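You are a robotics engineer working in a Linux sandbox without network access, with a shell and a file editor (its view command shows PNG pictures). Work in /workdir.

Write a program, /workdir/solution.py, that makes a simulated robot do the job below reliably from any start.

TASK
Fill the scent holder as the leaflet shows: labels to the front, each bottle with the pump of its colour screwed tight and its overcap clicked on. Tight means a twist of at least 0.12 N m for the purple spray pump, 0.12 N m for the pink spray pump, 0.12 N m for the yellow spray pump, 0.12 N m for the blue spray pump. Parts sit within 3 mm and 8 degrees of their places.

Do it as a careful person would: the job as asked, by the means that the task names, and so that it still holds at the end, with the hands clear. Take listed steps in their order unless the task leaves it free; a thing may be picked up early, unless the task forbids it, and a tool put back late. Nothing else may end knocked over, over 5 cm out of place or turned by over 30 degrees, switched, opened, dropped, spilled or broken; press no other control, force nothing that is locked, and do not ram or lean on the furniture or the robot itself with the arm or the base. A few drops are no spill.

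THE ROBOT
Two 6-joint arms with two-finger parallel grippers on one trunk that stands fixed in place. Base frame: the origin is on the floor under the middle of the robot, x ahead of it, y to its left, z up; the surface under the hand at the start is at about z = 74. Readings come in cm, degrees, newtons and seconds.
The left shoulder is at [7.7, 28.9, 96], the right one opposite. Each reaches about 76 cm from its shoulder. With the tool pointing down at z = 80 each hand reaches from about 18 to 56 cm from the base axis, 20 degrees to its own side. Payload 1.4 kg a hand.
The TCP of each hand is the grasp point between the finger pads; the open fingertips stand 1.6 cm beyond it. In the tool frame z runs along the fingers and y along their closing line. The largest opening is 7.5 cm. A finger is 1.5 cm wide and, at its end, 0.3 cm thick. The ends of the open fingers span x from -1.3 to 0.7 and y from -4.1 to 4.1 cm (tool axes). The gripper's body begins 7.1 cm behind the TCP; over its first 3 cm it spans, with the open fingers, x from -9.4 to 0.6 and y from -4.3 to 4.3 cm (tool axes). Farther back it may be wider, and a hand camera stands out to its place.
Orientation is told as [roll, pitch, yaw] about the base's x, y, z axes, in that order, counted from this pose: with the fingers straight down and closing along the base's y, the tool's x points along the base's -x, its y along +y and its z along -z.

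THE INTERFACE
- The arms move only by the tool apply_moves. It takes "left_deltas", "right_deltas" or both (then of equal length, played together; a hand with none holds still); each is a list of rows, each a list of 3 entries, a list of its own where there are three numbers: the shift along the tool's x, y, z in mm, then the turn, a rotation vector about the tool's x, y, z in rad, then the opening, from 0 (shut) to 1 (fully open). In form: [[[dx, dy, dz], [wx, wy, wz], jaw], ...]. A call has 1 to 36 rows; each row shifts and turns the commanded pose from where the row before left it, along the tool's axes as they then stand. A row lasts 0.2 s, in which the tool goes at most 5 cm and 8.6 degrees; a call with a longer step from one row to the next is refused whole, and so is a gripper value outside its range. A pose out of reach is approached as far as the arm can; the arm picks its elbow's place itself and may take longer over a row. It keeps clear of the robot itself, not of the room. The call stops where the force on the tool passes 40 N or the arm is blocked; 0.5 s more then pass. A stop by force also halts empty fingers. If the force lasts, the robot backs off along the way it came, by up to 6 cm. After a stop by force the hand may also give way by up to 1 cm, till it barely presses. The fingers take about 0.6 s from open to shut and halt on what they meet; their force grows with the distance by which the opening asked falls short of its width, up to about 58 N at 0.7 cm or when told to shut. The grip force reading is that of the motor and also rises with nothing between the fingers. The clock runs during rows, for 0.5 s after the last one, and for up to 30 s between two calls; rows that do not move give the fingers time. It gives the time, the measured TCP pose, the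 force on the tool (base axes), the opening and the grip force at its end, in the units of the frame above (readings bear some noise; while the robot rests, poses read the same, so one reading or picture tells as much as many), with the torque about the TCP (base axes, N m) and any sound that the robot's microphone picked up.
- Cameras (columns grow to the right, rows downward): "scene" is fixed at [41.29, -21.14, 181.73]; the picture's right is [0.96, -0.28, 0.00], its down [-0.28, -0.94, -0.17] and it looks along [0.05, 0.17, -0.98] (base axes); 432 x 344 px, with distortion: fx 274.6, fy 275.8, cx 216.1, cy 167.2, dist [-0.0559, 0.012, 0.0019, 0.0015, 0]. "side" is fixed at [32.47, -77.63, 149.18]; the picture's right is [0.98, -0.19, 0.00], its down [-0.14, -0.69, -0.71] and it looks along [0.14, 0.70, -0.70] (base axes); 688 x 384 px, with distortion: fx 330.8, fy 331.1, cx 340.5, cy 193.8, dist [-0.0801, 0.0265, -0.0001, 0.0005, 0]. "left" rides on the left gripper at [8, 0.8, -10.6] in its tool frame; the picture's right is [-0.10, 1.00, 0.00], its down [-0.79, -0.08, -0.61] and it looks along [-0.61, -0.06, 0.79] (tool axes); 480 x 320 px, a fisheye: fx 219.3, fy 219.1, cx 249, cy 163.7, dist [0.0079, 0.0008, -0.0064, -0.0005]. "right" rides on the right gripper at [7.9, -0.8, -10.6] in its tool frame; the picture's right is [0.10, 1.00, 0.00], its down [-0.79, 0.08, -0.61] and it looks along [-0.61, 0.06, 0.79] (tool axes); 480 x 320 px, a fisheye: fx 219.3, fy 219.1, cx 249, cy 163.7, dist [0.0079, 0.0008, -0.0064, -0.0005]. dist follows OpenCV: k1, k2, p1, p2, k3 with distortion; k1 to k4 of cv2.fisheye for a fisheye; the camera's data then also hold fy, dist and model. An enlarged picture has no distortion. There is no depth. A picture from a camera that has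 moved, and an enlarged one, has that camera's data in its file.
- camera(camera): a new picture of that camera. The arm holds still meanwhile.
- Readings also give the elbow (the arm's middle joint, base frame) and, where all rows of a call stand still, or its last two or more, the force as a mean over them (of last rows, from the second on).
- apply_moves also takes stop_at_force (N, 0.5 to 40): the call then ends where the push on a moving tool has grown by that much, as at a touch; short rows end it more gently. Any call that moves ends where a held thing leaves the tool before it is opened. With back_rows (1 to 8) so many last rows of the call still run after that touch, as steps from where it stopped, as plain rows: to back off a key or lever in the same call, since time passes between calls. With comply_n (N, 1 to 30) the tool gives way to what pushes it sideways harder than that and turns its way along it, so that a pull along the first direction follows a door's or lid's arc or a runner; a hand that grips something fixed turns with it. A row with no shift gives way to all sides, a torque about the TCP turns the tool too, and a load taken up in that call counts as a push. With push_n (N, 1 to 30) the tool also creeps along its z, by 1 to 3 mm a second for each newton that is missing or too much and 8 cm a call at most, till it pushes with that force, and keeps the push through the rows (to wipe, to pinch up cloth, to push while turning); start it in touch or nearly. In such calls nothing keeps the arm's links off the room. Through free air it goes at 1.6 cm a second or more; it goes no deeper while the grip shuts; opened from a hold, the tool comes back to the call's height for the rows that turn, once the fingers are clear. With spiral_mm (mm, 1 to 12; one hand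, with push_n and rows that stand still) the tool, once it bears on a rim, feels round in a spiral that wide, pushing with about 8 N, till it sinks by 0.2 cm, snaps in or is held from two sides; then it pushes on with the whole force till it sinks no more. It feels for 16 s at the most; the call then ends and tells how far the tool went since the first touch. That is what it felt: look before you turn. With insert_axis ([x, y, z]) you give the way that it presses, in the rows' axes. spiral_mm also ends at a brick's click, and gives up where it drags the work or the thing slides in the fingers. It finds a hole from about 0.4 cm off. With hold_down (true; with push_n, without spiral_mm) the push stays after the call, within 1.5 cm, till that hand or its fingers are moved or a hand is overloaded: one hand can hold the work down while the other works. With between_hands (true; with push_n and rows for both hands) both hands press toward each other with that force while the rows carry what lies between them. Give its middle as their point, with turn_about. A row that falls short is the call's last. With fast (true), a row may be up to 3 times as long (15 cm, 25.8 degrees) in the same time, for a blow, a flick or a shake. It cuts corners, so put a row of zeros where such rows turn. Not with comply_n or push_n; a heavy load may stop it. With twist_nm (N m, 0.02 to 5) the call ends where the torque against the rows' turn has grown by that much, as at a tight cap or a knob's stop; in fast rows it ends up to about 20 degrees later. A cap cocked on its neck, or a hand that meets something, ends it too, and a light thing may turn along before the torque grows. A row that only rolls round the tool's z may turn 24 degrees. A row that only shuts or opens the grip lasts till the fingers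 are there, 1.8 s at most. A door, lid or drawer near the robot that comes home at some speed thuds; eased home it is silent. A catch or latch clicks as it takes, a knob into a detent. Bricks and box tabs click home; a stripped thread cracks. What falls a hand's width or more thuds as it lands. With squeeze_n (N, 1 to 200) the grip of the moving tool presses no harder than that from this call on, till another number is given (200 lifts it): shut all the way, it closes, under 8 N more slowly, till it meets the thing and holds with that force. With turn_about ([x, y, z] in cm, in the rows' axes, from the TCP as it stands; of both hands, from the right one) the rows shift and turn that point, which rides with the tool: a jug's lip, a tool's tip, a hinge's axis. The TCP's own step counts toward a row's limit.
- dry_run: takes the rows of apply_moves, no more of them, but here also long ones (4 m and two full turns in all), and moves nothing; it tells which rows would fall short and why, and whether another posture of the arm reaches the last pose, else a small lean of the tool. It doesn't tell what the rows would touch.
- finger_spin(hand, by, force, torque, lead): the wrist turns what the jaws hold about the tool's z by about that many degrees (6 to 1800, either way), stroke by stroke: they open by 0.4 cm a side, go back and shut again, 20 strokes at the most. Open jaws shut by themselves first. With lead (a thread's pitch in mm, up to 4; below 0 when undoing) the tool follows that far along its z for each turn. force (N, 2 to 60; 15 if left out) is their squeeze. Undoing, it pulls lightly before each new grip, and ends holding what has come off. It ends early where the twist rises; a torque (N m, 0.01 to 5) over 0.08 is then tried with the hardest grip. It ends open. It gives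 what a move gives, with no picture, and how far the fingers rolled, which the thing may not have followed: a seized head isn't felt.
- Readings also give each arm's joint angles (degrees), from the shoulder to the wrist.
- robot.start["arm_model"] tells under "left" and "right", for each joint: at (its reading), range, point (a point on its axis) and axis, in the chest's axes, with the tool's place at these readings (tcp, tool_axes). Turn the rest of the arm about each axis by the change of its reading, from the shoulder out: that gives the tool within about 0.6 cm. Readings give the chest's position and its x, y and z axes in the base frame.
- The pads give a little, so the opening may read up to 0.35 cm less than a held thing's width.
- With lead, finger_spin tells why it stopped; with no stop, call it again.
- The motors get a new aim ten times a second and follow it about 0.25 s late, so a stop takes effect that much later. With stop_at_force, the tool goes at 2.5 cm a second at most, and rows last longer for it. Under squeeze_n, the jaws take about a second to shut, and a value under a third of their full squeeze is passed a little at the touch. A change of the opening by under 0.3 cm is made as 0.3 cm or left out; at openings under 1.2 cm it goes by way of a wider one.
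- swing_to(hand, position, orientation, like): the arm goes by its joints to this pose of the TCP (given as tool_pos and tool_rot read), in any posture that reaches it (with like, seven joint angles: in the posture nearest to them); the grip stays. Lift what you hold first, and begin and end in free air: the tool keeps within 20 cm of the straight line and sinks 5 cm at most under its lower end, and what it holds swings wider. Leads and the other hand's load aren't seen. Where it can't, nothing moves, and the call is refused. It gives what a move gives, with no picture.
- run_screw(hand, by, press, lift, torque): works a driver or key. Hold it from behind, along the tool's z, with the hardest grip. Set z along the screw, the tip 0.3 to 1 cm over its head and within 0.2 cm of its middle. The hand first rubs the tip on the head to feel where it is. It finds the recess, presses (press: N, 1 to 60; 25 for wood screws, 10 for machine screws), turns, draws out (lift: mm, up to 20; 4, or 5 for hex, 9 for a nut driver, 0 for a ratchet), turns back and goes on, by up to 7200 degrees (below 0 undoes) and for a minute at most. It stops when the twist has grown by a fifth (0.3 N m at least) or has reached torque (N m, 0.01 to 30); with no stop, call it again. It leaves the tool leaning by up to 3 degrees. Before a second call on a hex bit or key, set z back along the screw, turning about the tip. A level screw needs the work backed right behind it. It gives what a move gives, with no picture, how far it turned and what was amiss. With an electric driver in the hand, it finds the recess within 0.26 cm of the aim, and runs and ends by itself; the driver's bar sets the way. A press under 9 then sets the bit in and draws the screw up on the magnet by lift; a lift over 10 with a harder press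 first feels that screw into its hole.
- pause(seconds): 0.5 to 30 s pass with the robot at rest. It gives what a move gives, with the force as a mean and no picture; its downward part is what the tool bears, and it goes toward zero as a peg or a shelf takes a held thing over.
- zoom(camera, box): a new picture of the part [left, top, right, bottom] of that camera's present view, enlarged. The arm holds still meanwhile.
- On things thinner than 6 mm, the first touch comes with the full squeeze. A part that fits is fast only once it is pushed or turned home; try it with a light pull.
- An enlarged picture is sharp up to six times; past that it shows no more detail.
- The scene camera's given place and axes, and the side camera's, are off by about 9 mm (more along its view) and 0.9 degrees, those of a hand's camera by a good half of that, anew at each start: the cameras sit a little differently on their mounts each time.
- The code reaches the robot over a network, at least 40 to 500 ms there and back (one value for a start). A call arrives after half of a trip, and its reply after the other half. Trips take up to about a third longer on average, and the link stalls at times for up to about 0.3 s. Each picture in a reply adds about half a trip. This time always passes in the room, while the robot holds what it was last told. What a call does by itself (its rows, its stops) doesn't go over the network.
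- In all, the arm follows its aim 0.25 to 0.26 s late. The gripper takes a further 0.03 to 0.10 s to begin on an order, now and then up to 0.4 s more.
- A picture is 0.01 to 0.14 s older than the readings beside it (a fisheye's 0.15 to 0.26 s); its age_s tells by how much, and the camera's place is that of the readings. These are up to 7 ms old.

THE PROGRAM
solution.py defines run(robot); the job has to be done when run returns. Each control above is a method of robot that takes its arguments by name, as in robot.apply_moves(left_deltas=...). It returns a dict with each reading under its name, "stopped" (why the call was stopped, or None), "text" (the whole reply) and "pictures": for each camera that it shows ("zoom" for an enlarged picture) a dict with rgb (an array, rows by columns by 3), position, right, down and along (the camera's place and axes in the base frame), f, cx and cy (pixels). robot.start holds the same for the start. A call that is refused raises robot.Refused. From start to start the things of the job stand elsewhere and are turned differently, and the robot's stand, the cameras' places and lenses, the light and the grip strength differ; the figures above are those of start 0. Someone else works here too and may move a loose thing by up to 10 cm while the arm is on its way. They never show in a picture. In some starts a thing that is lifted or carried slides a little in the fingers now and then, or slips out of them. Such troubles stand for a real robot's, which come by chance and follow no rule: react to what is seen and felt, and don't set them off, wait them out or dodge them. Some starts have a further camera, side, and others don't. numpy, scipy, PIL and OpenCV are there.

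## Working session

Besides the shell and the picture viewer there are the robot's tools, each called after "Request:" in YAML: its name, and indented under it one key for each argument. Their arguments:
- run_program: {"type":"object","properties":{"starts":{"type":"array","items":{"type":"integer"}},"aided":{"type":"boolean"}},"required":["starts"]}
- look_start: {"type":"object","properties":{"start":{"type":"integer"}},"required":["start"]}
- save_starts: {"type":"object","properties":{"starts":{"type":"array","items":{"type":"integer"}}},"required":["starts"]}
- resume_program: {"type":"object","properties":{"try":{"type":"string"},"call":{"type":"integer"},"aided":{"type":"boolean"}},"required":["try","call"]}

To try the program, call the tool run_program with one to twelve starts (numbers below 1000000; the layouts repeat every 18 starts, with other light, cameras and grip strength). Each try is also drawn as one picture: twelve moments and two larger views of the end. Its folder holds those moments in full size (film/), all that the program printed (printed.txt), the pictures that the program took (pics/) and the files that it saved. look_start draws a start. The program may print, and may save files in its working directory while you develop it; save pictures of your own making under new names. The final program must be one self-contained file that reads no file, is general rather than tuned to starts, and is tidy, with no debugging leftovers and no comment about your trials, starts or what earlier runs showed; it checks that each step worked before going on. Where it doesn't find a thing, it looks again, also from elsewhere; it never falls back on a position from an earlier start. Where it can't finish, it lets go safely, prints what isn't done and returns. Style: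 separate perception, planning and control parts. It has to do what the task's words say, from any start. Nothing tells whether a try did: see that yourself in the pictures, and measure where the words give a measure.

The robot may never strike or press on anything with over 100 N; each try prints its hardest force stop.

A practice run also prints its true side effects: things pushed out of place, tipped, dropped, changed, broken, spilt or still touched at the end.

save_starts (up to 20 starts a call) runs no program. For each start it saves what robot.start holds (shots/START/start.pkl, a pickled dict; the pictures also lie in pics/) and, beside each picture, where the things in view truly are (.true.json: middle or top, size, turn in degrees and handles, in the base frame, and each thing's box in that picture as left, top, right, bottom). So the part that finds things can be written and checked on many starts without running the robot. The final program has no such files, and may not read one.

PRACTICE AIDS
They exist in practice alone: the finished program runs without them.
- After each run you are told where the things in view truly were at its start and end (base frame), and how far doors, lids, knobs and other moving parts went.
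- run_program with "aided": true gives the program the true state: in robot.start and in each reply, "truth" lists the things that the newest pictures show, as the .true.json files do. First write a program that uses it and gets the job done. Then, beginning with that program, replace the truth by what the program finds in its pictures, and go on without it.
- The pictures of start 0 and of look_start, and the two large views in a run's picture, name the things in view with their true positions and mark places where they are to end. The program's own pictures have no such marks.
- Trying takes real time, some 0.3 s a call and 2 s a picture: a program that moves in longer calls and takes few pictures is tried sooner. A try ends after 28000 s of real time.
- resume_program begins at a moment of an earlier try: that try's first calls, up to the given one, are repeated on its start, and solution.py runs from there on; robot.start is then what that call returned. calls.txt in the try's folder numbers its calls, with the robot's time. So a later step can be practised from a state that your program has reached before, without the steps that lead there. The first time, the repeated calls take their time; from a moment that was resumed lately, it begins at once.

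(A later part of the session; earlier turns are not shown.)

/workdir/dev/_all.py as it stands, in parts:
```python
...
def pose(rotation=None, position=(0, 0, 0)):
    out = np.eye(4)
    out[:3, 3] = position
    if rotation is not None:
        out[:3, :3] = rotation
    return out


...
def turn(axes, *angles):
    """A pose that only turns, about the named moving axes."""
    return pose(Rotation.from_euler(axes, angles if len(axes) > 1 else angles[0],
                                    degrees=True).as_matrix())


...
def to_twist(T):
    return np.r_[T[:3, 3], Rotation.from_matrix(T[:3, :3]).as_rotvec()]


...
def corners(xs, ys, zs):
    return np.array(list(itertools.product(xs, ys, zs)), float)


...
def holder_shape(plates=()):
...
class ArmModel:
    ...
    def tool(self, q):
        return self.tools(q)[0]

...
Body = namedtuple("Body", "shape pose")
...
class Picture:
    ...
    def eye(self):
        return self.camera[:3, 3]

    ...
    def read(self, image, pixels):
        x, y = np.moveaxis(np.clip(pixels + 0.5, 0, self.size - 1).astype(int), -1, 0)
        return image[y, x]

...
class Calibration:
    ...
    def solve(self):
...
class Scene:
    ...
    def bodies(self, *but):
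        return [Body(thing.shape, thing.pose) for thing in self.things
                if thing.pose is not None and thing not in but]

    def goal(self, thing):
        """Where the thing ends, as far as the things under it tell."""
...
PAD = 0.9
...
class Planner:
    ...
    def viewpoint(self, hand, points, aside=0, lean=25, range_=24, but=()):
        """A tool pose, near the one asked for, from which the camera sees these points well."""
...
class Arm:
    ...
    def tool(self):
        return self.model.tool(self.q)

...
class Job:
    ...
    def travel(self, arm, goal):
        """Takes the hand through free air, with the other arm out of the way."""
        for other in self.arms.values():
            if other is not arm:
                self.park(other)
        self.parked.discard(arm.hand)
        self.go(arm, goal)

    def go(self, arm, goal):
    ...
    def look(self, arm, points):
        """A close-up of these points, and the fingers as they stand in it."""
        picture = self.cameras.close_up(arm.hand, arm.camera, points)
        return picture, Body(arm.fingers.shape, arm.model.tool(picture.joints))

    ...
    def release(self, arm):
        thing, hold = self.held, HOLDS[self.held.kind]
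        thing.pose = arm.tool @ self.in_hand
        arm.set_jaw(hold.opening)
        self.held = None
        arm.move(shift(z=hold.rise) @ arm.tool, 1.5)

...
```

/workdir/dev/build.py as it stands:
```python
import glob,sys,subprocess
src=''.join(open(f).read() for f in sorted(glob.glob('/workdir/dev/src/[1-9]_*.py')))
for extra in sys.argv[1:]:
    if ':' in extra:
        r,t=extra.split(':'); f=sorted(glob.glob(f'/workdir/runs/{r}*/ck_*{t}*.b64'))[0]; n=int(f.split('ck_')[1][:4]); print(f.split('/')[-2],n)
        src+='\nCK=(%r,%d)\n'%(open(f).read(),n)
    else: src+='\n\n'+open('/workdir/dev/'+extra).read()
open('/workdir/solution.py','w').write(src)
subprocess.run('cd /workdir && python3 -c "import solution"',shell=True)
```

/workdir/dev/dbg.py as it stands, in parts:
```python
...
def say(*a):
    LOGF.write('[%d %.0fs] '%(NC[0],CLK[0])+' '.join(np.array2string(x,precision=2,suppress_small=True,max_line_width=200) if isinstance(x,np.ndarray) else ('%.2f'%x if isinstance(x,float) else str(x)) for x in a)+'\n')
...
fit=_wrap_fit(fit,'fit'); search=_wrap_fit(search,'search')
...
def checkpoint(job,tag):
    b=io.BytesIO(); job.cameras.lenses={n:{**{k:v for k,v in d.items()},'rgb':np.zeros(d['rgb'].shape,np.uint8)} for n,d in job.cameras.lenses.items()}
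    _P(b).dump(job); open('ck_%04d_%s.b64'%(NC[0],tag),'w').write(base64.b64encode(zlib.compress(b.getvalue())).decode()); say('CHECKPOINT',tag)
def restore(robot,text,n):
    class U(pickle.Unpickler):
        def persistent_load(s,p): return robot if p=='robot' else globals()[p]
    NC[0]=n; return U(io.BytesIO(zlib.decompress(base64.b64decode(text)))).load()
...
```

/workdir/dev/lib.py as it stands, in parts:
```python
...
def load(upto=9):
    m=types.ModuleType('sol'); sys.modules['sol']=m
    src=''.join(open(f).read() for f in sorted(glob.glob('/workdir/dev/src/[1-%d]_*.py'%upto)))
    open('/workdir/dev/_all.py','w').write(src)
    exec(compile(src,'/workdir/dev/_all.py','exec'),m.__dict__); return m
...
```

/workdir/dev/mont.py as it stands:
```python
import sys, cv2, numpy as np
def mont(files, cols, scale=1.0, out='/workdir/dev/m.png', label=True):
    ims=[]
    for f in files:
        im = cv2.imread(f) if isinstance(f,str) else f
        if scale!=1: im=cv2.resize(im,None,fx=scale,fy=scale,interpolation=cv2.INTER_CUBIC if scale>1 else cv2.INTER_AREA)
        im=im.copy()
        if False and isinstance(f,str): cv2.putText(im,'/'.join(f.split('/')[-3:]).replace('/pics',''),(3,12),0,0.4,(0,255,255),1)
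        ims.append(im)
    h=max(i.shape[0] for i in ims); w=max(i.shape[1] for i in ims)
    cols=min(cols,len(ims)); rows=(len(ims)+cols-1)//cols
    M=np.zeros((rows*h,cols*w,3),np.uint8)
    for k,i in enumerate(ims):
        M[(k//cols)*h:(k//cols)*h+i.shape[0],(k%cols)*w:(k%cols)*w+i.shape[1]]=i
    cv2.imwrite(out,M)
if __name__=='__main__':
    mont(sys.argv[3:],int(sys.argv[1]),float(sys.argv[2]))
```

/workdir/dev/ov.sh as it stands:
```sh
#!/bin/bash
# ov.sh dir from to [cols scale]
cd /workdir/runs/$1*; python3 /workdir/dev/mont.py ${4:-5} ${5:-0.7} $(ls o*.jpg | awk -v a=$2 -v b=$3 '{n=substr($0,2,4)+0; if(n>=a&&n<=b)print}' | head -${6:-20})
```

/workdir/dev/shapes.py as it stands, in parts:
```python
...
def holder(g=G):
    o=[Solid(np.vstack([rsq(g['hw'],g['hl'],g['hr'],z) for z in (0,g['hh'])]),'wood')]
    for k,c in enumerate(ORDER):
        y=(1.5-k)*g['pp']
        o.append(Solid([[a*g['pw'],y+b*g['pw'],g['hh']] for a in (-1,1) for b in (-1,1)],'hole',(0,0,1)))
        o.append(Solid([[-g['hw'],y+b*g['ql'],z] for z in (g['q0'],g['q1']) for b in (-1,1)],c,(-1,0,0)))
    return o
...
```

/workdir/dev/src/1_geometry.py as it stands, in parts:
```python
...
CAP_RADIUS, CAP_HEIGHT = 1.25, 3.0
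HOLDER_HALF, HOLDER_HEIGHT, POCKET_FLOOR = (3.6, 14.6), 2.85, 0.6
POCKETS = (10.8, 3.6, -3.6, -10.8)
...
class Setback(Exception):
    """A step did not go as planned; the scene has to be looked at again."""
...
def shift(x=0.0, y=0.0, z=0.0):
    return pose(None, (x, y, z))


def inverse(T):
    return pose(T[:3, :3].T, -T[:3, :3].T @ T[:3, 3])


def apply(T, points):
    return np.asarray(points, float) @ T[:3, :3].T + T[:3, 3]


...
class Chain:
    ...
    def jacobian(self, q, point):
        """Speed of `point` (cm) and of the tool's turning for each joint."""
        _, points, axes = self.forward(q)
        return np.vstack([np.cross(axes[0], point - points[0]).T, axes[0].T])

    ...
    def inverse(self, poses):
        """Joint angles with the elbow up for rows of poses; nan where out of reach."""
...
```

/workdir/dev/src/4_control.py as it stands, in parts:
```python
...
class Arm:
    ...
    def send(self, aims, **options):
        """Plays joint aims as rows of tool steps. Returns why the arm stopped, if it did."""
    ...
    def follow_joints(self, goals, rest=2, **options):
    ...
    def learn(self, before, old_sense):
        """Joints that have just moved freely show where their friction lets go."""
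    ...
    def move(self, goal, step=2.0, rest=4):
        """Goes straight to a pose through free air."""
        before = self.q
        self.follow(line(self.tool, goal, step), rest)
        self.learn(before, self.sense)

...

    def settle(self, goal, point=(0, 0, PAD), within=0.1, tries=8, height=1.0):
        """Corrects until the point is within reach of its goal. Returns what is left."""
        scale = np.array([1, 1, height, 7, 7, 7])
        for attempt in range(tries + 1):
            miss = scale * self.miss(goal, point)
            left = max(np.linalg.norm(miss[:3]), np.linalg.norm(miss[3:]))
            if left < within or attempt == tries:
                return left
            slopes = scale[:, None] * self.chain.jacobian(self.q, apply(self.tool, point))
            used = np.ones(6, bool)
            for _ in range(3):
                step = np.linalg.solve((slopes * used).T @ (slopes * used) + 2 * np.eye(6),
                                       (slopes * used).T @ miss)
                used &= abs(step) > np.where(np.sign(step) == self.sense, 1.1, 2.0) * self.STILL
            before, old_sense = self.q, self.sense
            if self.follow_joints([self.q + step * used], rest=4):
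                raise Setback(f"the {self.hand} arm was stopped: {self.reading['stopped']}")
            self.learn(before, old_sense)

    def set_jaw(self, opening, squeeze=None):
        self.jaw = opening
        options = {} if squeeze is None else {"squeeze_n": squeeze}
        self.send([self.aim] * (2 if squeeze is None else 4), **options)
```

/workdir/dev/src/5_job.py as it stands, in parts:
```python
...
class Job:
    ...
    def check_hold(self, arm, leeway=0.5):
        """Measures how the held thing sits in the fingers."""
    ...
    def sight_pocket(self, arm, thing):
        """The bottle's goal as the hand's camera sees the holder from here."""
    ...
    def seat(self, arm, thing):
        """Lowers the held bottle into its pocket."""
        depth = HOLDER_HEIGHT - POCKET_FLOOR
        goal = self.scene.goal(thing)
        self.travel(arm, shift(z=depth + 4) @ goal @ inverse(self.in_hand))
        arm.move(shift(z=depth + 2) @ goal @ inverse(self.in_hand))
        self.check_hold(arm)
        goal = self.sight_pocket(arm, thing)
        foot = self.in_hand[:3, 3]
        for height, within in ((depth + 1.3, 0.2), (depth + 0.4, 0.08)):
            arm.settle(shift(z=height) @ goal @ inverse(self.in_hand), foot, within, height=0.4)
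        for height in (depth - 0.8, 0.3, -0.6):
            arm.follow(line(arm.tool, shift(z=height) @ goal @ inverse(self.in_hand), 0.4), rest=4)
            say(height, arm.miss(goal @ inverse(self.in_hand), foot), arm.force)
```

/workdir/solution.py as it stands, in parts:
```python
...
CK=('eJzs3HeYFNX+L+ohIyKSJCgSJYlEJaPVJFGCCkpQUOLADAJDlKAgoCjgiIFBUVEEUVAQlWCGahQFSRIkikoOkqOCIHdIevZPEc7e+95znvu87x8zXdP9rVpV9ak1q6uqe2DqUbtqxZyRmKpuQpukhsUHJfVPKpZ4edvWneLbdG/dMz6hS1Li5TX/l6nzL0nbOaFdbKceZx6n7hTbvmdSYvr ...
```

```bash
cd /workdir/dev; python3 - <<'E'
import pickle,glob,numpy as np
np.set_printoptions(precision=2,suppress=True,linewidth=160)
St=pickle.load(open(glob.glob('/workdir/runs/015*/states.pkl')[0],'rb'))
Q=np.degrees([s[2] for s in St]); X=np.degrees([s[3]-s[2] for s in St]); W=np.array([np.r_[s[5],s[6]] for s in St])
D=np.diff(Q,axis=0); X=X[1:]; W=W[1:]; Sg=np.clip(D/0.15,-1,1)
for name,A in (('slack',X),('sign',Sg),('both',np.c_[X,Sg])):
    A=np.c_[A,np.ones(len(A))]; c=np.linalg.lstsq(A,W,rcond=None)[0]; print(name,(A@c-W).std(0)); print(c.T)
Y=np.array([-(s[7][:3].T@s[5]/100) for s in St])[1:]
print(np.c_[X[:,1:3],D[:,1:3],Y[:,1:3]][:25])
E
```

```text
slack [1.87 0.58 0.85 0.02 0.03 0.03]
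[[-1.57 -2.98  2.7   0.59  1.47 -0.55  0.07]
 [ 0.86  0.2  -0.2  -0.05  0.15  0.21  0.02]
 [-0.71  0.11  1.66 -0.17  0.59  0.02 -0.38]
 [ 0.02 -0.   -0.   -0.   -0.06  0.03  0.01]
 [ 0.01 -0.   -0.01 -0.08  0.02  0.02 -0.03]
 [ 0.   -0.   -0.    0.01 -0.02 -0.07 -0.  ]]
sign [2.56 0.59 1.09 0.02 0.03 0.03]
[[-0.19 -3.35  1.93  0.32 -0.01 -0.08  0.81]
 [ 0.13  0.15 -0.2   0.1   0.37  0.08  0.07]
 [-0.07  0.39  1.88  0.01  0.15  0.01 -1.26]
 [ 0.   -0.01 -0.01 -0.   -0.04  0.03 -0.  ]
 [ 0.01  0.   -0.01 -0.06  0.03  0.02  0.01]
 [-0.01 -0.   -0.01 -0.   -0.02 -0.06 -0.01]]
both [1.37 0.49 0.65 0.02 0.02 0.02]
[[ 1.15 -2.43  1.84  1.3  -0.23 -1.16 -0.59 -0.86  1.2  -0.73  0.88  0.78  0.44]
 [ 0.77  0.21 -0.05 -0.23 -0.09  1.07 -0.16 -0.05 -0.23  0.18  0.27 -0.84  0.16]
 [ 0.29  0.32  1.43  0.35  0.17  0.01 -0.15 -0.27  0.31 -0.61  0.1   0.1  -0.15]
 [ 0.02  0.   -0.   -0.01 -0.05  0.02 -0.   -0.01 -0.   -0.   -0.01  0.01  0.01]
 [ 0.05 -0.   -0.02 -0.06  0.    0.01 -0.01  0.01  0.02 -0.01  0.01  0.   -0.03]
 [ 0.04  0.    0.01  0.03 -0.02 -0.05 -0.02 -0.01 -0.02 -0.02  0.   -0.02  0.01]]
[[-1.42 -2.46  0.04 -0.29 -1.42 -1.38]
 [ 0.67  0.57  0.67 -0.01 -0.35 -0.49]
 [-2.6   0.59 -0.9   1.09  0.75  2.32]
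 [-0.54 -1.1   0.27 -2.51 -1.11 -1.51]
 [-0.58  0.41 -0.19  4.3  -0.03  0.62]
 [-0.73 -0.88  0.18 -3.88 -1.25 -1.47]
 [ 0.65 -0.08  1.62  3.99  0.1   0.38]
 [-2.35 -1.8  -0.31 -1.53 -1.75 -0.92]
 [ 0.59 -0.66  0.03  1.23  0.23  0.44]
 [-2.02 -1.98 -1.48 -0.7  -2.1  -1.28]
 [-1.84 -1.26  0.1  -2.88 -1.78 -1.4 ]
 [ 0.92  0.01  1.7   0.38  1.03  0.8 ]
 [ 1.02 -0.18 -0.03  1.    0.74  0.6 ]
 [-1.74  0.24 -0.21  1.13  0.56  2.14]
 [-0.23  0.13  0.14 -0.17 -0.5  -0.55]
 [ 0.51 -0.69  0.65 -3.35 -1.08 -1.65]
 [ 0.57  0.16 -0.03  4.39  0.63  0.29]
 [ 0.11 -1.22  0.16 -2.36 -1.81 -3.04]
 [-0.89  0.66 -0.14  0.21  0.09  0.77]
 [-1.99 -0.12 -0.22  2.67  0.5   2.09]
 [-2.45  0.08 -0.03  0.02  0.21  2.09]
 [-2.02 -1.83 -1.66 -3.14 -2.37 -1.53]
 [-0.12 -0.78  0.11 -0.07 -0.8  -1.1 ]
 [-1.16  0.64 -0.11  0.16  0.2   1.34]
 [ 0.89 -2.    1.19 -0.41 -2.14 -3.45]]
```

```bash
cd /workdir/dev; python3 - <<'E'
import pickle,glob,numpy as np
np.set_printoptions(precision=2,suppress=True,linewidth=160)
St=pickle.load(open(glob.glob('/workdir/runs/015*/states.pkl')[0],'rb'))
X=np.degrees([s[3]-s[2] for s in St]); Q=np.degrees([s[2] for s in St]); D=np.r_[np.zeros((1,6)),np.diff(Q,axis=0)]
Y=np.array([-(s[7][:3].T@s[5]/100) for s in St])
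Z=np.c_[Y[:,0],Y[:,1]-Y[:,3],Y[:,2]-Y[:,3]]
for name,A in (('slack',X),('slack+D',np.c_[X,D])):
    A=np.c_[A,np.ones(len(A))]; c=np.linalg.lstsq(A,Z,rcond=None)[0]; print(name,(A@c-Z).std(0)); print(c.T)
print(np.c_[X[:,1:4],D[:,1:4],Z[:,1:3]][:25])
E
grep -n "force" /workdir/runs/015*/printed.txt | head; python3 - <<'E'
import pickle,glob
R=pickle.load(open(glob.glob('/workdir/runs/015*/raw.pkl')[0],'rb')); print(R[5][3]['text']); print(R[5][3].keys())
E
```

```text
slack [0.28 0.23 0.2 ]
[[ 0.42  0.08 -0.08 -0.03  0.08  0.1   0.01]
 [ 0.02  0.68  0.1  -0.18 -0.05  0.13 -0.16]
 [-0.18  0.05  0.4  -0.04  0.14  0.01 -0.08]]
slack+D [0.24 0.23 0.15]
[[ 0.41  0.02 -0.03 -0.14 -0.08  0.14 -0.15  0.01 -0.03  0.12  0.19 -0.03 -0.02]
 [ 0.1   0.69  0.11 -0.18  0.02  0.12 -0.05  0.01 -0.02  0.   -0.06  0.   -0.16]
 [-0.19  0.04  0.34  0.05  0.14 -0.    0.08  0.03  0.05 -0.09 -0.03  0.02 -0.09]]
[[-1.89  0.33  0.55  0.    0.    0.   -1.24  0.03]
 [-1.42 -2.46 -0.91  0.04 -0.29 -1.51 -0.73 -0.7 ]
 [ 0.67  0.57  0.38  0.67 -0.01  3.3  -0.02 -0.16]
 [-2.6   0.59 -1.3  -0.9   1.09 -2.11 -1.32  0.25]
 [-0.54 -1.1  -1.47  0.27 -2.51 -0.09 -0.1  -0.5 ]
 [-0.58  0.41  0.63 -0.19  4.3   2.19 -0.71 -0.06]
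 [-0.73 -0.88 -0.7   0.18 -3.88  0.04 -0.37 -0.59]
 [ 0.65 -0.08 -0.7   1.62  3.99 -1.82 -0.25  0.03]
 [-2.35 -1.8   0.59 -0.31 -1.53  1.37 -1.8  -0.96]
 [ 0.59 -0.66 -0.88  0.03  1.23 -1.78 -0.11  0.1 ]
 [-2.02 -1.98  0.72 -1.48 -0.7   1.19 -1.96 -1.14]
 [-1.84 -1.26 -0.58  0.1  -2.88  0.22 -1.29 -0.91]
 [ 0.92  0.01 -1.33  1.7   0.38 -1.62  0.76  0.52]
 [ 1.02 -0.18  0.35 -0.03  1.   -0.08  0.51  0.37]
 [-1.74  0.24  0.28 -0.21  1.13  0.43 -1.43  0.15]
 [-0.23  0.13  0.34  0.14 -0.17  2.1  -0.2  -0.25]
 [ 0.51 -0.69 -0.16  0.65 -3.35  0.17  0.11 -0.46]
 [ 0.57  0.16 -0.28 -0.03  4.39 -0.09  0.69  0.35]
 [ 0.11 -1.22 -1.3   0.16 -2.36 -0.4   0.44 -0.79]
 [-0.89  0.66 -1.69 -0.14  0.21 -2.16 -0.7  -0.02]
 [-1.99 -0.12 -0.89 -0.22  2.67 -0.62 -1.44  0.15]
 [-2.45  0.08  1.01 -0.03  0.02  0.58 -1.91 -0.02]
 [-2.02 -1.83 -0.45 -1.66 -3.14  0.09 -2.08 -1.24]
 [-0.12 -0.78  0.05  0.11 -0.07  0.13 -0.05 -0.36]
 [-1.16  0.64  0.49 -0.11  0.16  0.46 -1.15 -0.01]]
clock: 177.1
left_tool_pos: [54.23, 29.45, 93.75]
left_tool_rot: [2.3, -24.7, 21.7]
left_wrist_force: [2.9, 0.0, -0.2]
left_mean force: [3.29, 0.29, 0.15]
left_ft_torque: [0.01, -0.09, -0.05]
left_gripper_width: 4.07
left_grasp_force: 24.3
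left_joint angles: [2.8, 36.9, 0.0, 65.9, 55.5, 102.1, 22.7]
left_elbow: [23.78, 29.11, 117.09]
right_tool_pos: [18.89, -49.67, 97.29]
right_tool_rot: [0.3, 1.1, -59.8]
right_wrist_force: [-0.1, -1.5, -0.3]
right_mean force: [1.14, -0.9, 0.01]
right_ft_torque: [-0.05, 0.04, -0.01]
right_gripper_width: 7.51
right_grasp_force: 0.1
right_joint angles: [-57.4, 2.6, 0.0, 103.8, 74.8, 89.7, 2.4]
right_elbow: [7.69, -32.7, 122.41]
left joints allow a turn about the tool's z of: [140.0, -90.0]
chest position: [-0.01, -0.01, 96.01]
chest axes: [[1.0, 0.0, 0.0], [0.0, 1.0, 0.0], [0.0, 0.0, 1.0]]
dict_keys(['stopped', 'text', 'clock', 'left_tool_pos', 'left_tool_rot', 'left_wrist_force', 'left_mean force', 'left_ft_torque', 'left_gripper_width', 'left_grasp_force', 'left_joint angles', 'left_elbow', 'right_tool_pos', 'right_tool_rot', 'right_wrist_force', 'right_mean force', 'right_ft_torque', 'right_gripper_width', 'right_grasp_force', 'right_joint angles', 'right_elbow', "left joints allow a turn about the tool's z of", 'chest position', 'chest axes'])
```

```bash
cd /workdir/dev; python3 - <<'E'
p='src/1_geometry.py'; s=open(p).read()
s=s.replace("(3.6, 14.6), 2.85, 0.6","(3.6, 14.6), 2.85, 0.8"); open(p,'w').write(s)
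p='src/4_control.py'; s=open(p).read()
old=s[s.index("    def settle("):s.index("    def set_jaw")]
new='''    def nudge(self, goal, point, scale=np.array([1, 1, 1, 7, 7, 7])):
        """One short step toward a pose, without the joints that would hardly move."""
        miss = scale * self.miss(goal, point)
        slopes = scale[:, None] * self.chain.jacobian(self.q, apply(self.tool, point))
        used = np.ones(6, bool)
        for _ in range(3):
            step = np.linalg.solve((slopes * used).T @ (slopes * used) + 2 * np.eye(6),
                                   (slopes * used).T @ miss)
            used &= abs(step) > np.where(np.sign(step) == self.sense, 1.1, 2.0) * self.STILL
        if self.follow_joints([self.q + step * used], rest=4):
            raise Setback(f"the {self.hand} arm was stopped: {self.reading['stopped']}")

    def settle(self, goal, point=(0, 0, PAD), within=0.1, tries=8, height=1.0):
        """Corrects until the point is within reach of its goal. Returns what is left."""
        scale = np.array([1, 1, height, 7, 7, 7])
        for attempt in range(tries + 1):
            miss = scale * self.miss(goal, point)
            left = max(np.linalg.norm(miss[:3]), np.linalg.norm(miss[3:]))
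            if left < within or attempt == tries:
                return left
            before, old_sense = self.q, self.sense
            self.nudge(goal, point, scale)
            self.learn(before, old_sense)

'''
s=s.replace(old,new); open(p,'w').write(s)
p='src/5_job.py'; s=open(p).read()
old=s[s.index("        for height, within in ((depth + 1.3"):]
new='''        for height, within in ((depth + 1.0, 0.2), (depth + 0.1, 0.07)):
            arm.settle(shift(z=height) @ goal @ inverse(self.in_hand), foot, within, height=0.4)
        for height in (1.6, 1.2, 0.6, 0.0, -0.4):
            arm.nudge(shift(z=height) @ goal @ inverse(self.in_hand), foot)
            say(height, arm.miss(goal @ inverse(self.in_hand), foot), arm.force)
            self.check_hold(arm); self.sight_pocket(arm, thing)
'''
s=s.replace(old,new); open(p,'w').write(s)
E
cat > x3.py <<'E'
@guarded
def run(robot):
    job=restore(robot,*CK); sc=job.scene; arm=job.arms['left']
    b=job.held; job.seat(arm,b); checkpoint(job,'seated')
    rng=np.random.default_rng(0); q0=arm.q.copy(); J=arm.chain.jacobian(q0,apply(arm.tool,(0,0,PAD)))
    if arm.miss(sc.goal(b)@inverse(job.in_hand),job.in_hand[:3,3])[2]>-0.5:
      for i in range(30):
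        w=np.r_[rng.uniform(-4,4,2),-rng.uniform(5,18),rng.uniform(-.1,.1,2),rng.uniform(-.4,.4)]
        sl=(J[:3].T@w[:3]/100+J[3:].T@w[3:])/np.array([80,80,80,10,10,10])+arm.bias
        arm.send([arm.aim+(q0+sl-arm.aim)*t for t in (.3,.6,1,1,1,1)]); say(w,arm.force,np.array(arm.reading['left_ft_torque']),np.degrees(arm.q-q0))
E
python3 build.py dbg.py x3.py 012:held
```

```text
012_start7 92
```

Request:
resume_program:
  try: "012_start7"
  call: 92

```text
start 7: the program ran to its end; ended at 195 s after 25 calls; force stops 0; side effects: scent purple is still touched; picture: runs/016_start7/film.png
truly, at the start (base frame, cm): purple scent bottle middle [62.0, 29.2, 78.9], turned -67.0 degrees; pink scent bottle middle [33.8, 14.1, 78.9], turned 148.0 degrees; yellow scent bottle middle [51.4, 29.1, 78.9], turned -20.0 degrees; blue scent bottle middle [51.7, 21.2, 78.9], turned 110.0 degrees; purple spray pump middle [52.8, -36.0, 80.0], turned -97.0 degrees; purple overcap middle [33.9, -17.8, 75.5], turned -65.0 degrees; pink spray pump middle [54.1, -24.9, 80.0], turned -97.0 degrees; pink overcap middle [38.9, -35.9, 75.5], turned -63.0 degrees; yellow spray pump middle [52.1, -41.6, 80.0], turned -97.0 degrees; yellow overcap middle [38.3, -23.9, 75.5], turned -83.0 degrees; blue spray pump middle [53.4, -30.5, 80.0], turned -97.0 degrees; blue overcap middle [43.4, -41.7, 75.5], turned -103.0 degrees; pump stand middle [53.1, -33.3, 77.7], turned -97.0 degrees
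truly, at the end (base frame, cm): purple scent bottle middle [48.1, 9.6, 81.5], turned -90.0 degrees; pink scent bottle middle [33.8, 14.1, 78.9], turned 148.0 degrees; yellow scent bottle middle [51.4, 29.1, 78.9], turned -20.0 degrees; blue scent bottle middle [51.7, 21.2, 78.9], turned 110.0 degrees; purple spray pump middle [52.8, -36.0, 80.0], turned -97.0 degrees; purple overcap middle [33.9, -17.8, 75.5], turned -65.0 degrees; pink spray pump middle [54.1, -24.9, 80.0], turned -97.0 degrees; pink overcap middle [38.9, -35.9, 75.5], turned -63.0 degrees; yellow spray pump middle [52.1, -41.6, 80.0], turned -97.0 degrees; yellow overcap middle [38.3, -23.9, 75.5], turned -83.0 degrees; blue spray pump middle [53.4, -30.5, 80.0], turned -97.0 degrees; blue overcap middle [43.4, -41.7, 75.5], turned -103.0 degrees; leaflet middle [79.2, -9.4, 87.3], turned -73.0 degrees; pump stand middle [53.1, -33.3, 77.7], turned -97.0 degrees
```

```bash
cd /workdir/runs/016*; cut -c1-190 log.txt
```

```text
[92 0s] seat left purple bottle
[92 0s] go left xyz [48.2  9.6 87.3] head -0 lean 30
[95 174s]     fit purple 0.92 xyz [48.52  9.68 78.32] yaw -89.8 lean 1.7
[96 174s]     fit wood 0.99 xyz [48.49 -1.22 73.85] yaw -0.3 lean 0.5
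[97 177s]     settle [ 0.06 -0.14 -0.61] -> [-0.08  0.1  -0.25] 0.17 in 1
[102 185s]     settle [-0.08  0.1  -1.15] -> [ 0.01  0.   -0.03] 0.03 in 5
[103 186s] 1.60 [-0.02  0.09 -1.74 -0.    0.    0.  ] [0.  1.3 1.1]
[104 186s]     fit purple 0.93 xyz [48.58  9.47 76.41] yaw -90.4 lean 0.4
[105 186s]     fit wood 1.00 xyz [48.44 -1.22 73.85] yaw -0.4 lean 0.5
[106 188s] 1.20 [-0.17  0.18 -1.58  0.    0.01  0.  ] [0.2 0.5 4.3]
[107 188s]     fit purple 0.93 xyz [48.74  9.4  76.24] yaw -90.4 lean 0.1
[108 188s]     fit wood 1.00 xyz [48.43 -1.22 73.83] yaw -0.4 lean 0.6
[109 190s] 0.60 [-0.3   0.07 -1.56  0.    0.01  0.01] [-0.9  0.9  7.3]
[110 190s]     fit purple 0.88 xyz [48.79  9.5  76.2 ] yaw -90.5 lean 0.8
[111 190s]     fit wood 0.99 xyz [48.5  -1.1  73.83] yaw -0.2 lean 0.7
[112 192s] 0.00 [-0.45  0.18 -1.44 -0.    0.01  0.  ] [-0.6 -0.3 10.9]
[113 192s]     fit purple 0.94 xyz [48.91  9.34 76.17] yaw -90.6 lean 0.7
[114 192s]     fit wood 0.99 xyz [48.46 -1.26 73.78] yaw -0.2 lean 0.6
[115 195s] -0.40 [-0.51  0.16 -1.45 -0.01  0.01 -0.  ] [-1.8  0.6 11. ]
[116 195s]     fit purple 0.93 xyz [48.88  9.36 76.17] yaw -90.3 lean 1.4
[117 195s]     fit wood 1.00 xyz [48.42 -1.25 73.78] yaw -0.2 lean 0.7
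[117 195s] CHECKPOINT seated
[117 195s] END real 39 s
```

```bash
cd /workdir/dev; cat > x3.py <<'E'
@guarded
def run(robot):
    job=restore(robot,*CK); sc=job.scene; arm=job.arms['right']; L=job.arms['left']
    b=job.held; job.held=None
    tgt=apply(sc.goal(b),corners((-2,2),(-2,2),(1,5)))
    for aside,lean,r in ((25,55,26),(-20,50,26)):
        job.go(arm,job.planner.viewpoint('right',tgt,aside,lean,r+6,[b]))
        pic,f=job.look(arm,apply(sc.goal(b),corners((-4,4),(-4,4),(-1,9))))
        B=Body(b.shape,L.tool@job.in_hand); oth=[f,L.fingers]
        fb=fit(pic,B,(1,1,1,2,2,2),oth+[Body(sc.holder.shape,sc.holder.pose)],0.8); fh=fit(pic,Body(holder_shape(tuple(sc.order)),sc.holder.pose),(1,1,1,1,1,1),oth+[Body(b.shape,fb.pose)],0.8,shift(48.5,9.6,76))
        say((inverse(fh.pose)@fb.pose)[:3,3],np.degrees(to_twist(inverse(fh.pose)@fb.pose@turn('Z',90))[3:]))
E
python3 build.py dbg.py x3.py 016:seated
```

```text
016_start7 117
```

Request:
resume_program:
  try: "016_start7"
  call: 117

```text
start 7: the program ran to its end; ended at 210 s after 5 calls; force stops 0; side effects: scent purple is still touched; picture: runs/017_start7/film.png
truly, at the start (base frame, cm): purple scent bottle middle [62.0, 29.2, 78.9], turned -67.0 degrees; pink scent bottle middle [33.8, 14.1, 78.9], turned 148.0 degrees; yellow scent bottle middle [51.4, 29.1, 78.9], turned -20.0 degrees; blue scent bottle middle [51.7, 21.2, 78.9], turned 110.0 degrees; purple spray pump middle [52.8, -36.0, 80.0], turned -97.0 degrees; purple overcap middle [33.9, -17.8, 75.5], turned -65.0 degrees; pink spray pump middle [54.1, -24.9, 80.0], turned -97.0 degrees; pink overcap middle [38.9, -35.9, 75.5], turned -63.0 degrees; yellow spray pump middle [52.1, -41.6, 80.0],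 turned -97.0 degrees; yellow overcap middle [38.3, -23.9, 75.5], turned -83.0 degrees; blue spray pump middle [53.4, -30.5, 80.0], turned -97.0 degrees; blue overcap middle [43.4, -41.7, 75.5], turned -103.0 degrees; pump stand middle [53.1, -33.3, 77.7], turned -97.0 degrees
truly, at the end (base frame, cm): purple scent bottle middle [48.1, 9.6, 81.5], turned -90.0 degrees; pink scent bottle middle [33.8, 14.1, 78.9], turned 148.0 degrees; yellow scent bottle middle [51.4, 29.1, 78.9], turned -20.0 degrees; blue scent bottle middle [51.7, 21.2, 78.9], turned 110.0 degrees; purple spray pump middle [52.8, -36.0, 80.0], turned -97.0 degrees; purple overcap middle [33.9, -17.8, 75.5], turned -65.0 degrees; pink spray pump middle [54.1, -24.9, 80.0], turned -97.0 degrees; pink overcap middle [38.9, -35.9, 75.5], turned -63.0 degrees; yellow spray pump middle [52.1, -41.6, 80.0], turned -97.0 degrees; yellow overcap middle [38.3, -23.9, 75.5], turned -83.0 degrees; blue spray pump middle [53.4, -30.5, 80.0], turned -97.0 degrees; blue overcap middle [43.4, -41.7, 75.5], turned -103.0 degrees; leaflet middle [79.2, -9.4, 87.3], turned -73.0 degrees; pump stand middle [53.1, -33.3, 77.7], turned -97.0 degrees
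```

```bash
cd /workdir/runs/017*; cut -c1-190 log.txt;  /workdir/dev/ov.sh 017 0 999 2 1.5
```

```text
[117 0s] go right xyz [41.  -5.7 86.5] head 68 lean 50
[120 205s]     fit purple 0.69 xyz [48.66  9.84 76.34] yaw -90.5 lean 0.4
[120 205s]     fit wood 0.93 xyz [48.48 -0.93 73.84] yaw 0.0 lean 0.2
[120 205s] [ 0.18 10.78  2.47] [ 0.07  0.17 -0.51]
[120 205s] go right xyz [32.4  4.1 86.5] head 23 lean 50
[122 210s]     fit purple 0.86 xyz [49.5   9.75 76.27] yaw -91.2 lean 0.9
[122 210s]     fit wood 0.77 xyz [48.46 -1.21 73.96] yaw -0.6 lean 0.3
[122 210s] [ 0.92 10.96  2.35] [-0.04  0.61 -0.65]
[122 210s] END real 53 s
```

View /workdir/dev/m.png

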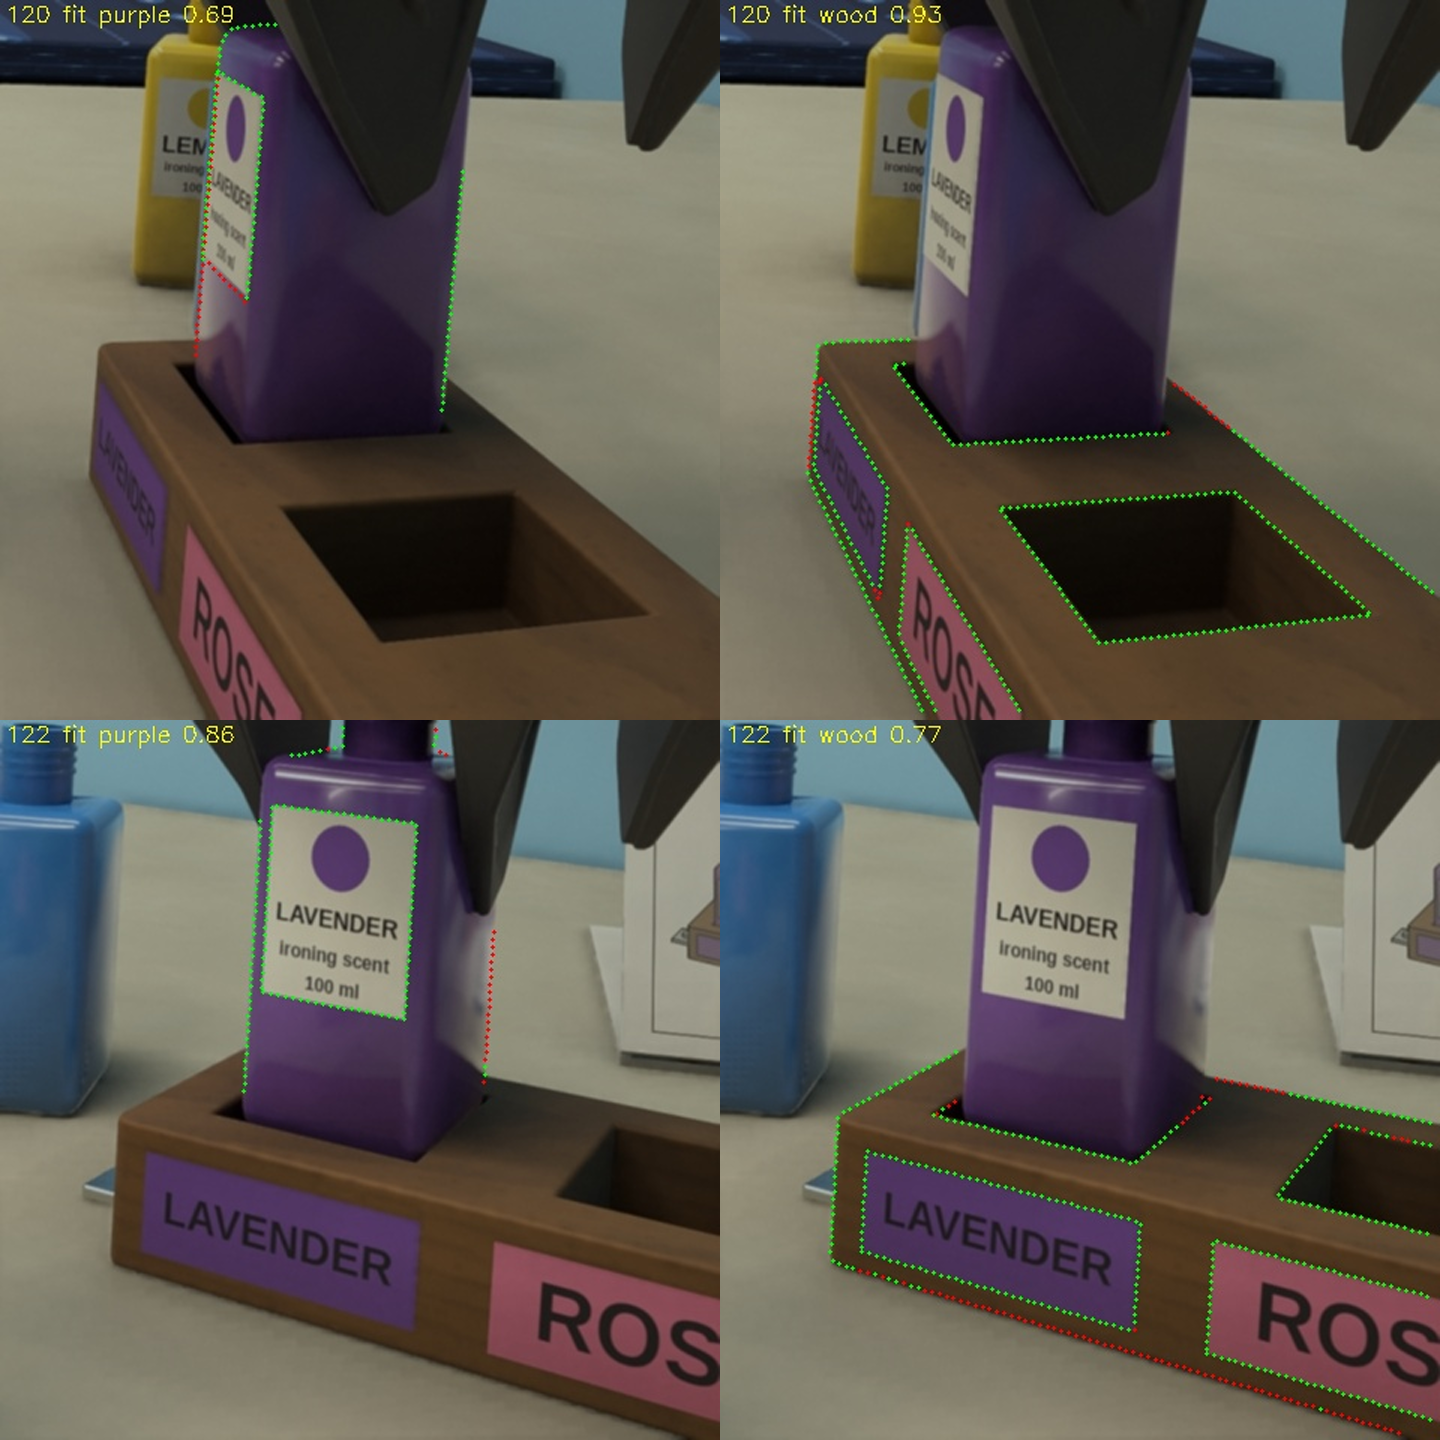

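```bash
cd /workdir/dev; cat sfit.py t9.py; python3 - <<'E'
import json,glob
f=sorted(glob.glob('/workdir/shots/7/pics/*scene*.true.json'))
print(open(f[0]).read()[:1500] if f else glob.glob('/workdir/shots/7/*'))
E
```

```text
from lib import *; S=load(); globals().update({k:v for k,v in S.__dict__.items() if not k.startswith('__')})
from mont import mont
def tune(items,build,g,names,steps,spread=(1,1,1,2,2,3),rounds=3):
    def ev(g,keep=False):
        tot=0
        for it in items:
            sh=build(g,it); f=fit(it['p'],Body(sh,it['T']),spread,it['o'],0.08)
            E=visible_edges(it['p'],Body(sh,f.pose),it['o']); off,q=np.hstack([find_edge(it['p'],e,4) for e in E])
            tot+=np.mean(np.minimum(1,2*q)*np.exp(-0.5*(off/1.2)**2))
            if keep: it['T']=f.pose; it['sh']=sh
        return tot/len(items)
    best=ev(g,True); print(best)
    for r in range(rounds):
        for n in names:
            for d in (1,-1):
                while True:
                    h={**g,n:round(g[n]+d*steps[r],3)}; s=ev(h)
                    if s>best+1e-4: g,best=h,s
                    else: break
        best=ev(g,True); print(round(best,3),g)
    return g
exec(open('sfit.py').read())
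import pickle
for n,name,k,r in pickle.load(open('../runs/012_start7/raw.pkl','rb')):
    if n>=87 and 'left_tool_pos' in r: print(n,r['left_tool_pos'],r['left_joint angles'],r['left_wrist_force'],r['left_gripper_width'],r['left_grasp_force'])
items=[]
for c in cases(S,'012'):
    T=c['r'].pose; lab=c['n'] in (60,70,79,84,90,92)
    if c['n'] in (60,70): T=T@turn('Z',-90)
    items.append(dict(p=c['pic'](),T=T,o=c['a'][3 if c['name']=='search' else 2],c=c['shape'][0].paint,lab=lab))
def build(g,it):
    r=g['r'];w=g['w']
    body=[rounded_square(w-r+r*np.sin(a),w-r+r*np.sin(a),r*np.sin(a)+1e-3,z) for a in np.linspace(0,np.pi/2,4) for z in (g['rb']*(1-np.cos(a)),g['h']-r+r*np.cos(a))]
    sh=[Solid(np.vstack(body+[lathe((1.0,g['h2']))]),it['c']),Solid(lathe((g['nr'],g['h2']),(g['nr'],9.8)),it['c']),Solid(lathe((g['mr'],9.8)),'hole',UP)]
    if it['lab']: sh.append(Solid(corners((-g['lw'],g['lw']),[-w-g['lt']],(g['l0'],g['l1'])),'white',(0,-1,0)))
    return sh
g=dict(r=.45,rb=.3,w=2.1,h=7.5,h2=8.0,nr=1.,mr=.7,lw=1.6,l0=2.85,l1=6.75,lt=0.02)
g=tune(items,build,g,['h','h2','l0','l1','lw','r','rb','nr','mr','w'],(.08,.04,.02))
print([it['T'][2,3].round(2) for it in items])
mont([overlay(S,it['p'],[Body(it['sh'],it['T'])],it['o'],1)[40:440,80:400] for it in items[-5:]+items[:1]],6,0.9)
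{"time_s": 0.0, "things": [{"name": "purple scent bottle", "centre": [62.0, 29.2, 78.9], "size": [4.2, 4.2, 9.8], "yaw": -67.0, "tilt": 0, "foot_top_z": [74.0, 83.8], "box": [128, 145, 146, 166]}, {"name": "pink scent bottle", "centre": [33.8, 14.1, 78.9], "size": [4.2, 4.2, 9.8], "yaw": 148.0, "tilt": 0, "foot_top_z": [74.0, 83.8], "box": [174, 213, 191, 232]}, {"name": "yellow scent bottle", "centre": [51.4, 29.1, 78.9], "size": [4.2, 4.2, 9.8], "yaw": -20.0, "tilt": 0, "foot_top_z": [74.0, 83.8], "box": [129, 171, 146, 190]}, {"name": "blue scent bottle", "centre": [51.7, 21.2, 78.9], "size": [4.2, 4.2, 9.8], "yaw": 110.0, "tilt": 0, "foot_top_z": [74.0, 83.8], "box": [151, 167, 168, 188]}, {"name": "purple spray pump", "centre": [52.8, -36.0, 80.0], "size": [2.7, 2.7, 10.8], "yaw": -97.0, "tilt": 0, "foot_top_z": [74.6, 85.4], "box": [309, 146, 317, 155]}, {"name": "purple overcap", "centre": [33.9, -17.8, 75.5], "size": [2.5, 2.5, 3.0], "yaw": -65.0, "tilt": 0, "foot_top_z": [74.0, 77.0], "box": [267, 208, 276, 217]}, {"name": "pink spray pump", "centre": [54.1, -24.9, 80.0], "size": [2.7, 2.7, 10.8], "yaw": -97.0, "tilt": 0, "foot_top_z": [74.6, 85.4], "box": [278, 146, 286, 156]}, {"name": "pink overcap", "centre": [38.9, -35.9, 75.5], "size": [2.5, 2.5, 3.0], "yaw": -63.0, "tilt": 0, "foot_top_z": [74.0, 77.0], "box": [312, 189, 321, 197]}, {"name": "yellow spray pump", "centre": [52.1, -41.6, 80.0], "size": [2.7, 2.7, 10.8], "yaw": -97.0, "tilt": 0, "foot_top_z": [74
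```

```bash
cd /workdir/dev; cat > x3.py <<'E'
@guarded
def run(robot):
    job=restore(robot,*CK); sc=job.scene; L=job.arms['left']
    b=job.held; L.settle(shift(z=2.4)@sc.goal(b)@inverse(job.in_hand),job.in_hand[:3,3]); job.release(L); b.pose=sc.goal(b)
    tgt=apply(sc.goal(b),corners((-2,2),(-2,2),(1,7)))
    for hand,aside,lean,r in (('left',0,30,18),('left',30,45,20),('left',-25,50,20),('left',30,10,22),('left',60,25,22),('left',-40,10,22),('right',25,55,26),('right',-10,45,22),('right',0,20,22)):
        arm=job.arms[hand]
        try: job.travel(arm,job.planner.viewpoint(hand,tgt,aside,lean,r,[b]))
        except Setback as e: say(e); continue
        pic,f=job.look(arm,apply(sc.goal(b),corners((-6,4),(-4,4),(-1,10))))
        fh=fit(pic,Body(holder_shape(tuple(sc.order)),sc.holder.pose),(1,1,1,1,1,1),[f,*sc.bodies(sc.holder)],0.8,shift(48.5,9.6,76))
E
python3 build.py dbg.py x3.py 016:seated
```

```text
016_start7 117
```

Request:
resume_program:
  try: "016_start7"
  call: 117

```text
start 7: the program ran to its end; ended at 262 s after 30 calls; force stops 0; side effects: none; picture: runs/018_start7/film.png
truly, at the start (base frame, cm): purple scent bottle middle [62.0, 29.2, 78.9], turned -67.0 degrees; pink scent bottle middle [33.8, 14.1, 78.9], turned 148.0 degrees; yellow scent bottle middle [51.4, 29.1, 78.9], turned -20.0 degrees; blue scent bottle middle [51.7, 21.2, 78.9], turned 110.0 degrees; purple spray pump middle [52.8, -36.0, 80.0], turned -97.0 degrees; purple overcap middle [33.9, -17.8, 75.5], turned -65.0 degrees; pink spray pump middle [54.1, -24.9, 80.0], turned -97.0 degrees; pink overcap middle [38.9, -35.9, 75.5], turned -63.0 degrees; yellow spray pump middle [52.1, -41.6, 80.0], turned -97.0 degrees; yellow overcap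 middle [38.3, -23.9, 75.5], turned -83.0 degrees; blue spray pump middle [53.4, -30.5, 80.0], turned -97.0 degrees; blue overcap middle [43.4, -41.7, 75.5], turned -103.0 degrees; pump stand middle [53.1, -33.3, 77.7], turned -97.0 degrees
truly, at the end (base frame, cm): purple scent bottle middle [48.0, 9.7, 79.7], turned -90.0 degrees; pink scent bottle middle [33.8, 14.1, 78.9], turned 148.0 degrees; yellow scent bottle middle [51.4, 29.1, 78.9], turned -20.0 degrees; blue scent bottle middle [51.7, 21.2, 78.9], turned 110.0 degrees; purple spray pump middle [52.8, -36.0, 80.0], turned -97.0 degrees; purple overcap middle [33.9, -17.8, 75.5], turned -65.0 degrees; pink spray pump middle [54.1, -24.9, 80.0], turned -97.0 degrees; pink overcap middle [38.9, -35.9, 75.5], turned -63.0 degrees; yellow spray pump middle [52.1, -41.6, 80.0], turned -97.0 degrees; yellow overcap middle [38.3, -23.9, 75.5], turned -83.0 degrees; blue spray pump middle [53.4, -30.5, 80.0], turned -97.0 degrees; blue overcap middle [43.4, -41.7, 75.5], turned -103.0 degrees; leaflet middle [79.2, -9.4, 87.3], turned -73.0 degrees; pump stand middle [53.1, -33.3, 77.7], turned -97.0 degrees
```

```bash
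cd /workdir/runs/018*; cut -c1-190 log.txt | grep -v " go ";  /workdir/dev/ov.sh 018 0 999 5 0.7
```

```text
[124 207s]     settle [-0.25  0.2   1.04] -> [0.06 0.02 0.08] 0.10 in 7
[124 207s] release left
[128 214s]     fit wood 0.99 xyz [48.53 -1.05 73.85] yaw -0.1 lean 0.4
[130 217s]     fit wood 1.00 xyz [48.39 -1.13 73.93] yaw -0.4 lean 0.5
[132 221s]     fit wood 0.95 xyz [48.56 -1.11 73.92] yaw -0.1 lean 0.2
[134 226s]     fit wood 1.00 xyz [48.46 -1.23 73.95] yaw -0.4 lean 0.3
[136 229s]     fit wood 0.93 xyz [48.46 -1.19 73.98] yaw -0.4 lean 0.4
[138 234s]     fit wood 0.81 xyz [48.57 -1.15 73.98] yaw -0.3 lean 0.3
[143 255s]     fit wood 0.95 xyz [48.46 -0.99 73.78] yaw 0.1 lean 0.4
[145 258s]     fit wood 0.98 xyz [48.35 -1.27 73.76] yaw -0.5 lean 0.6
[147 262s]     fit wood 0.89 xyz [48.65 -1.35 73.86] yaw -0.3 lean 0.5
[147 262s] END real 44 s
```

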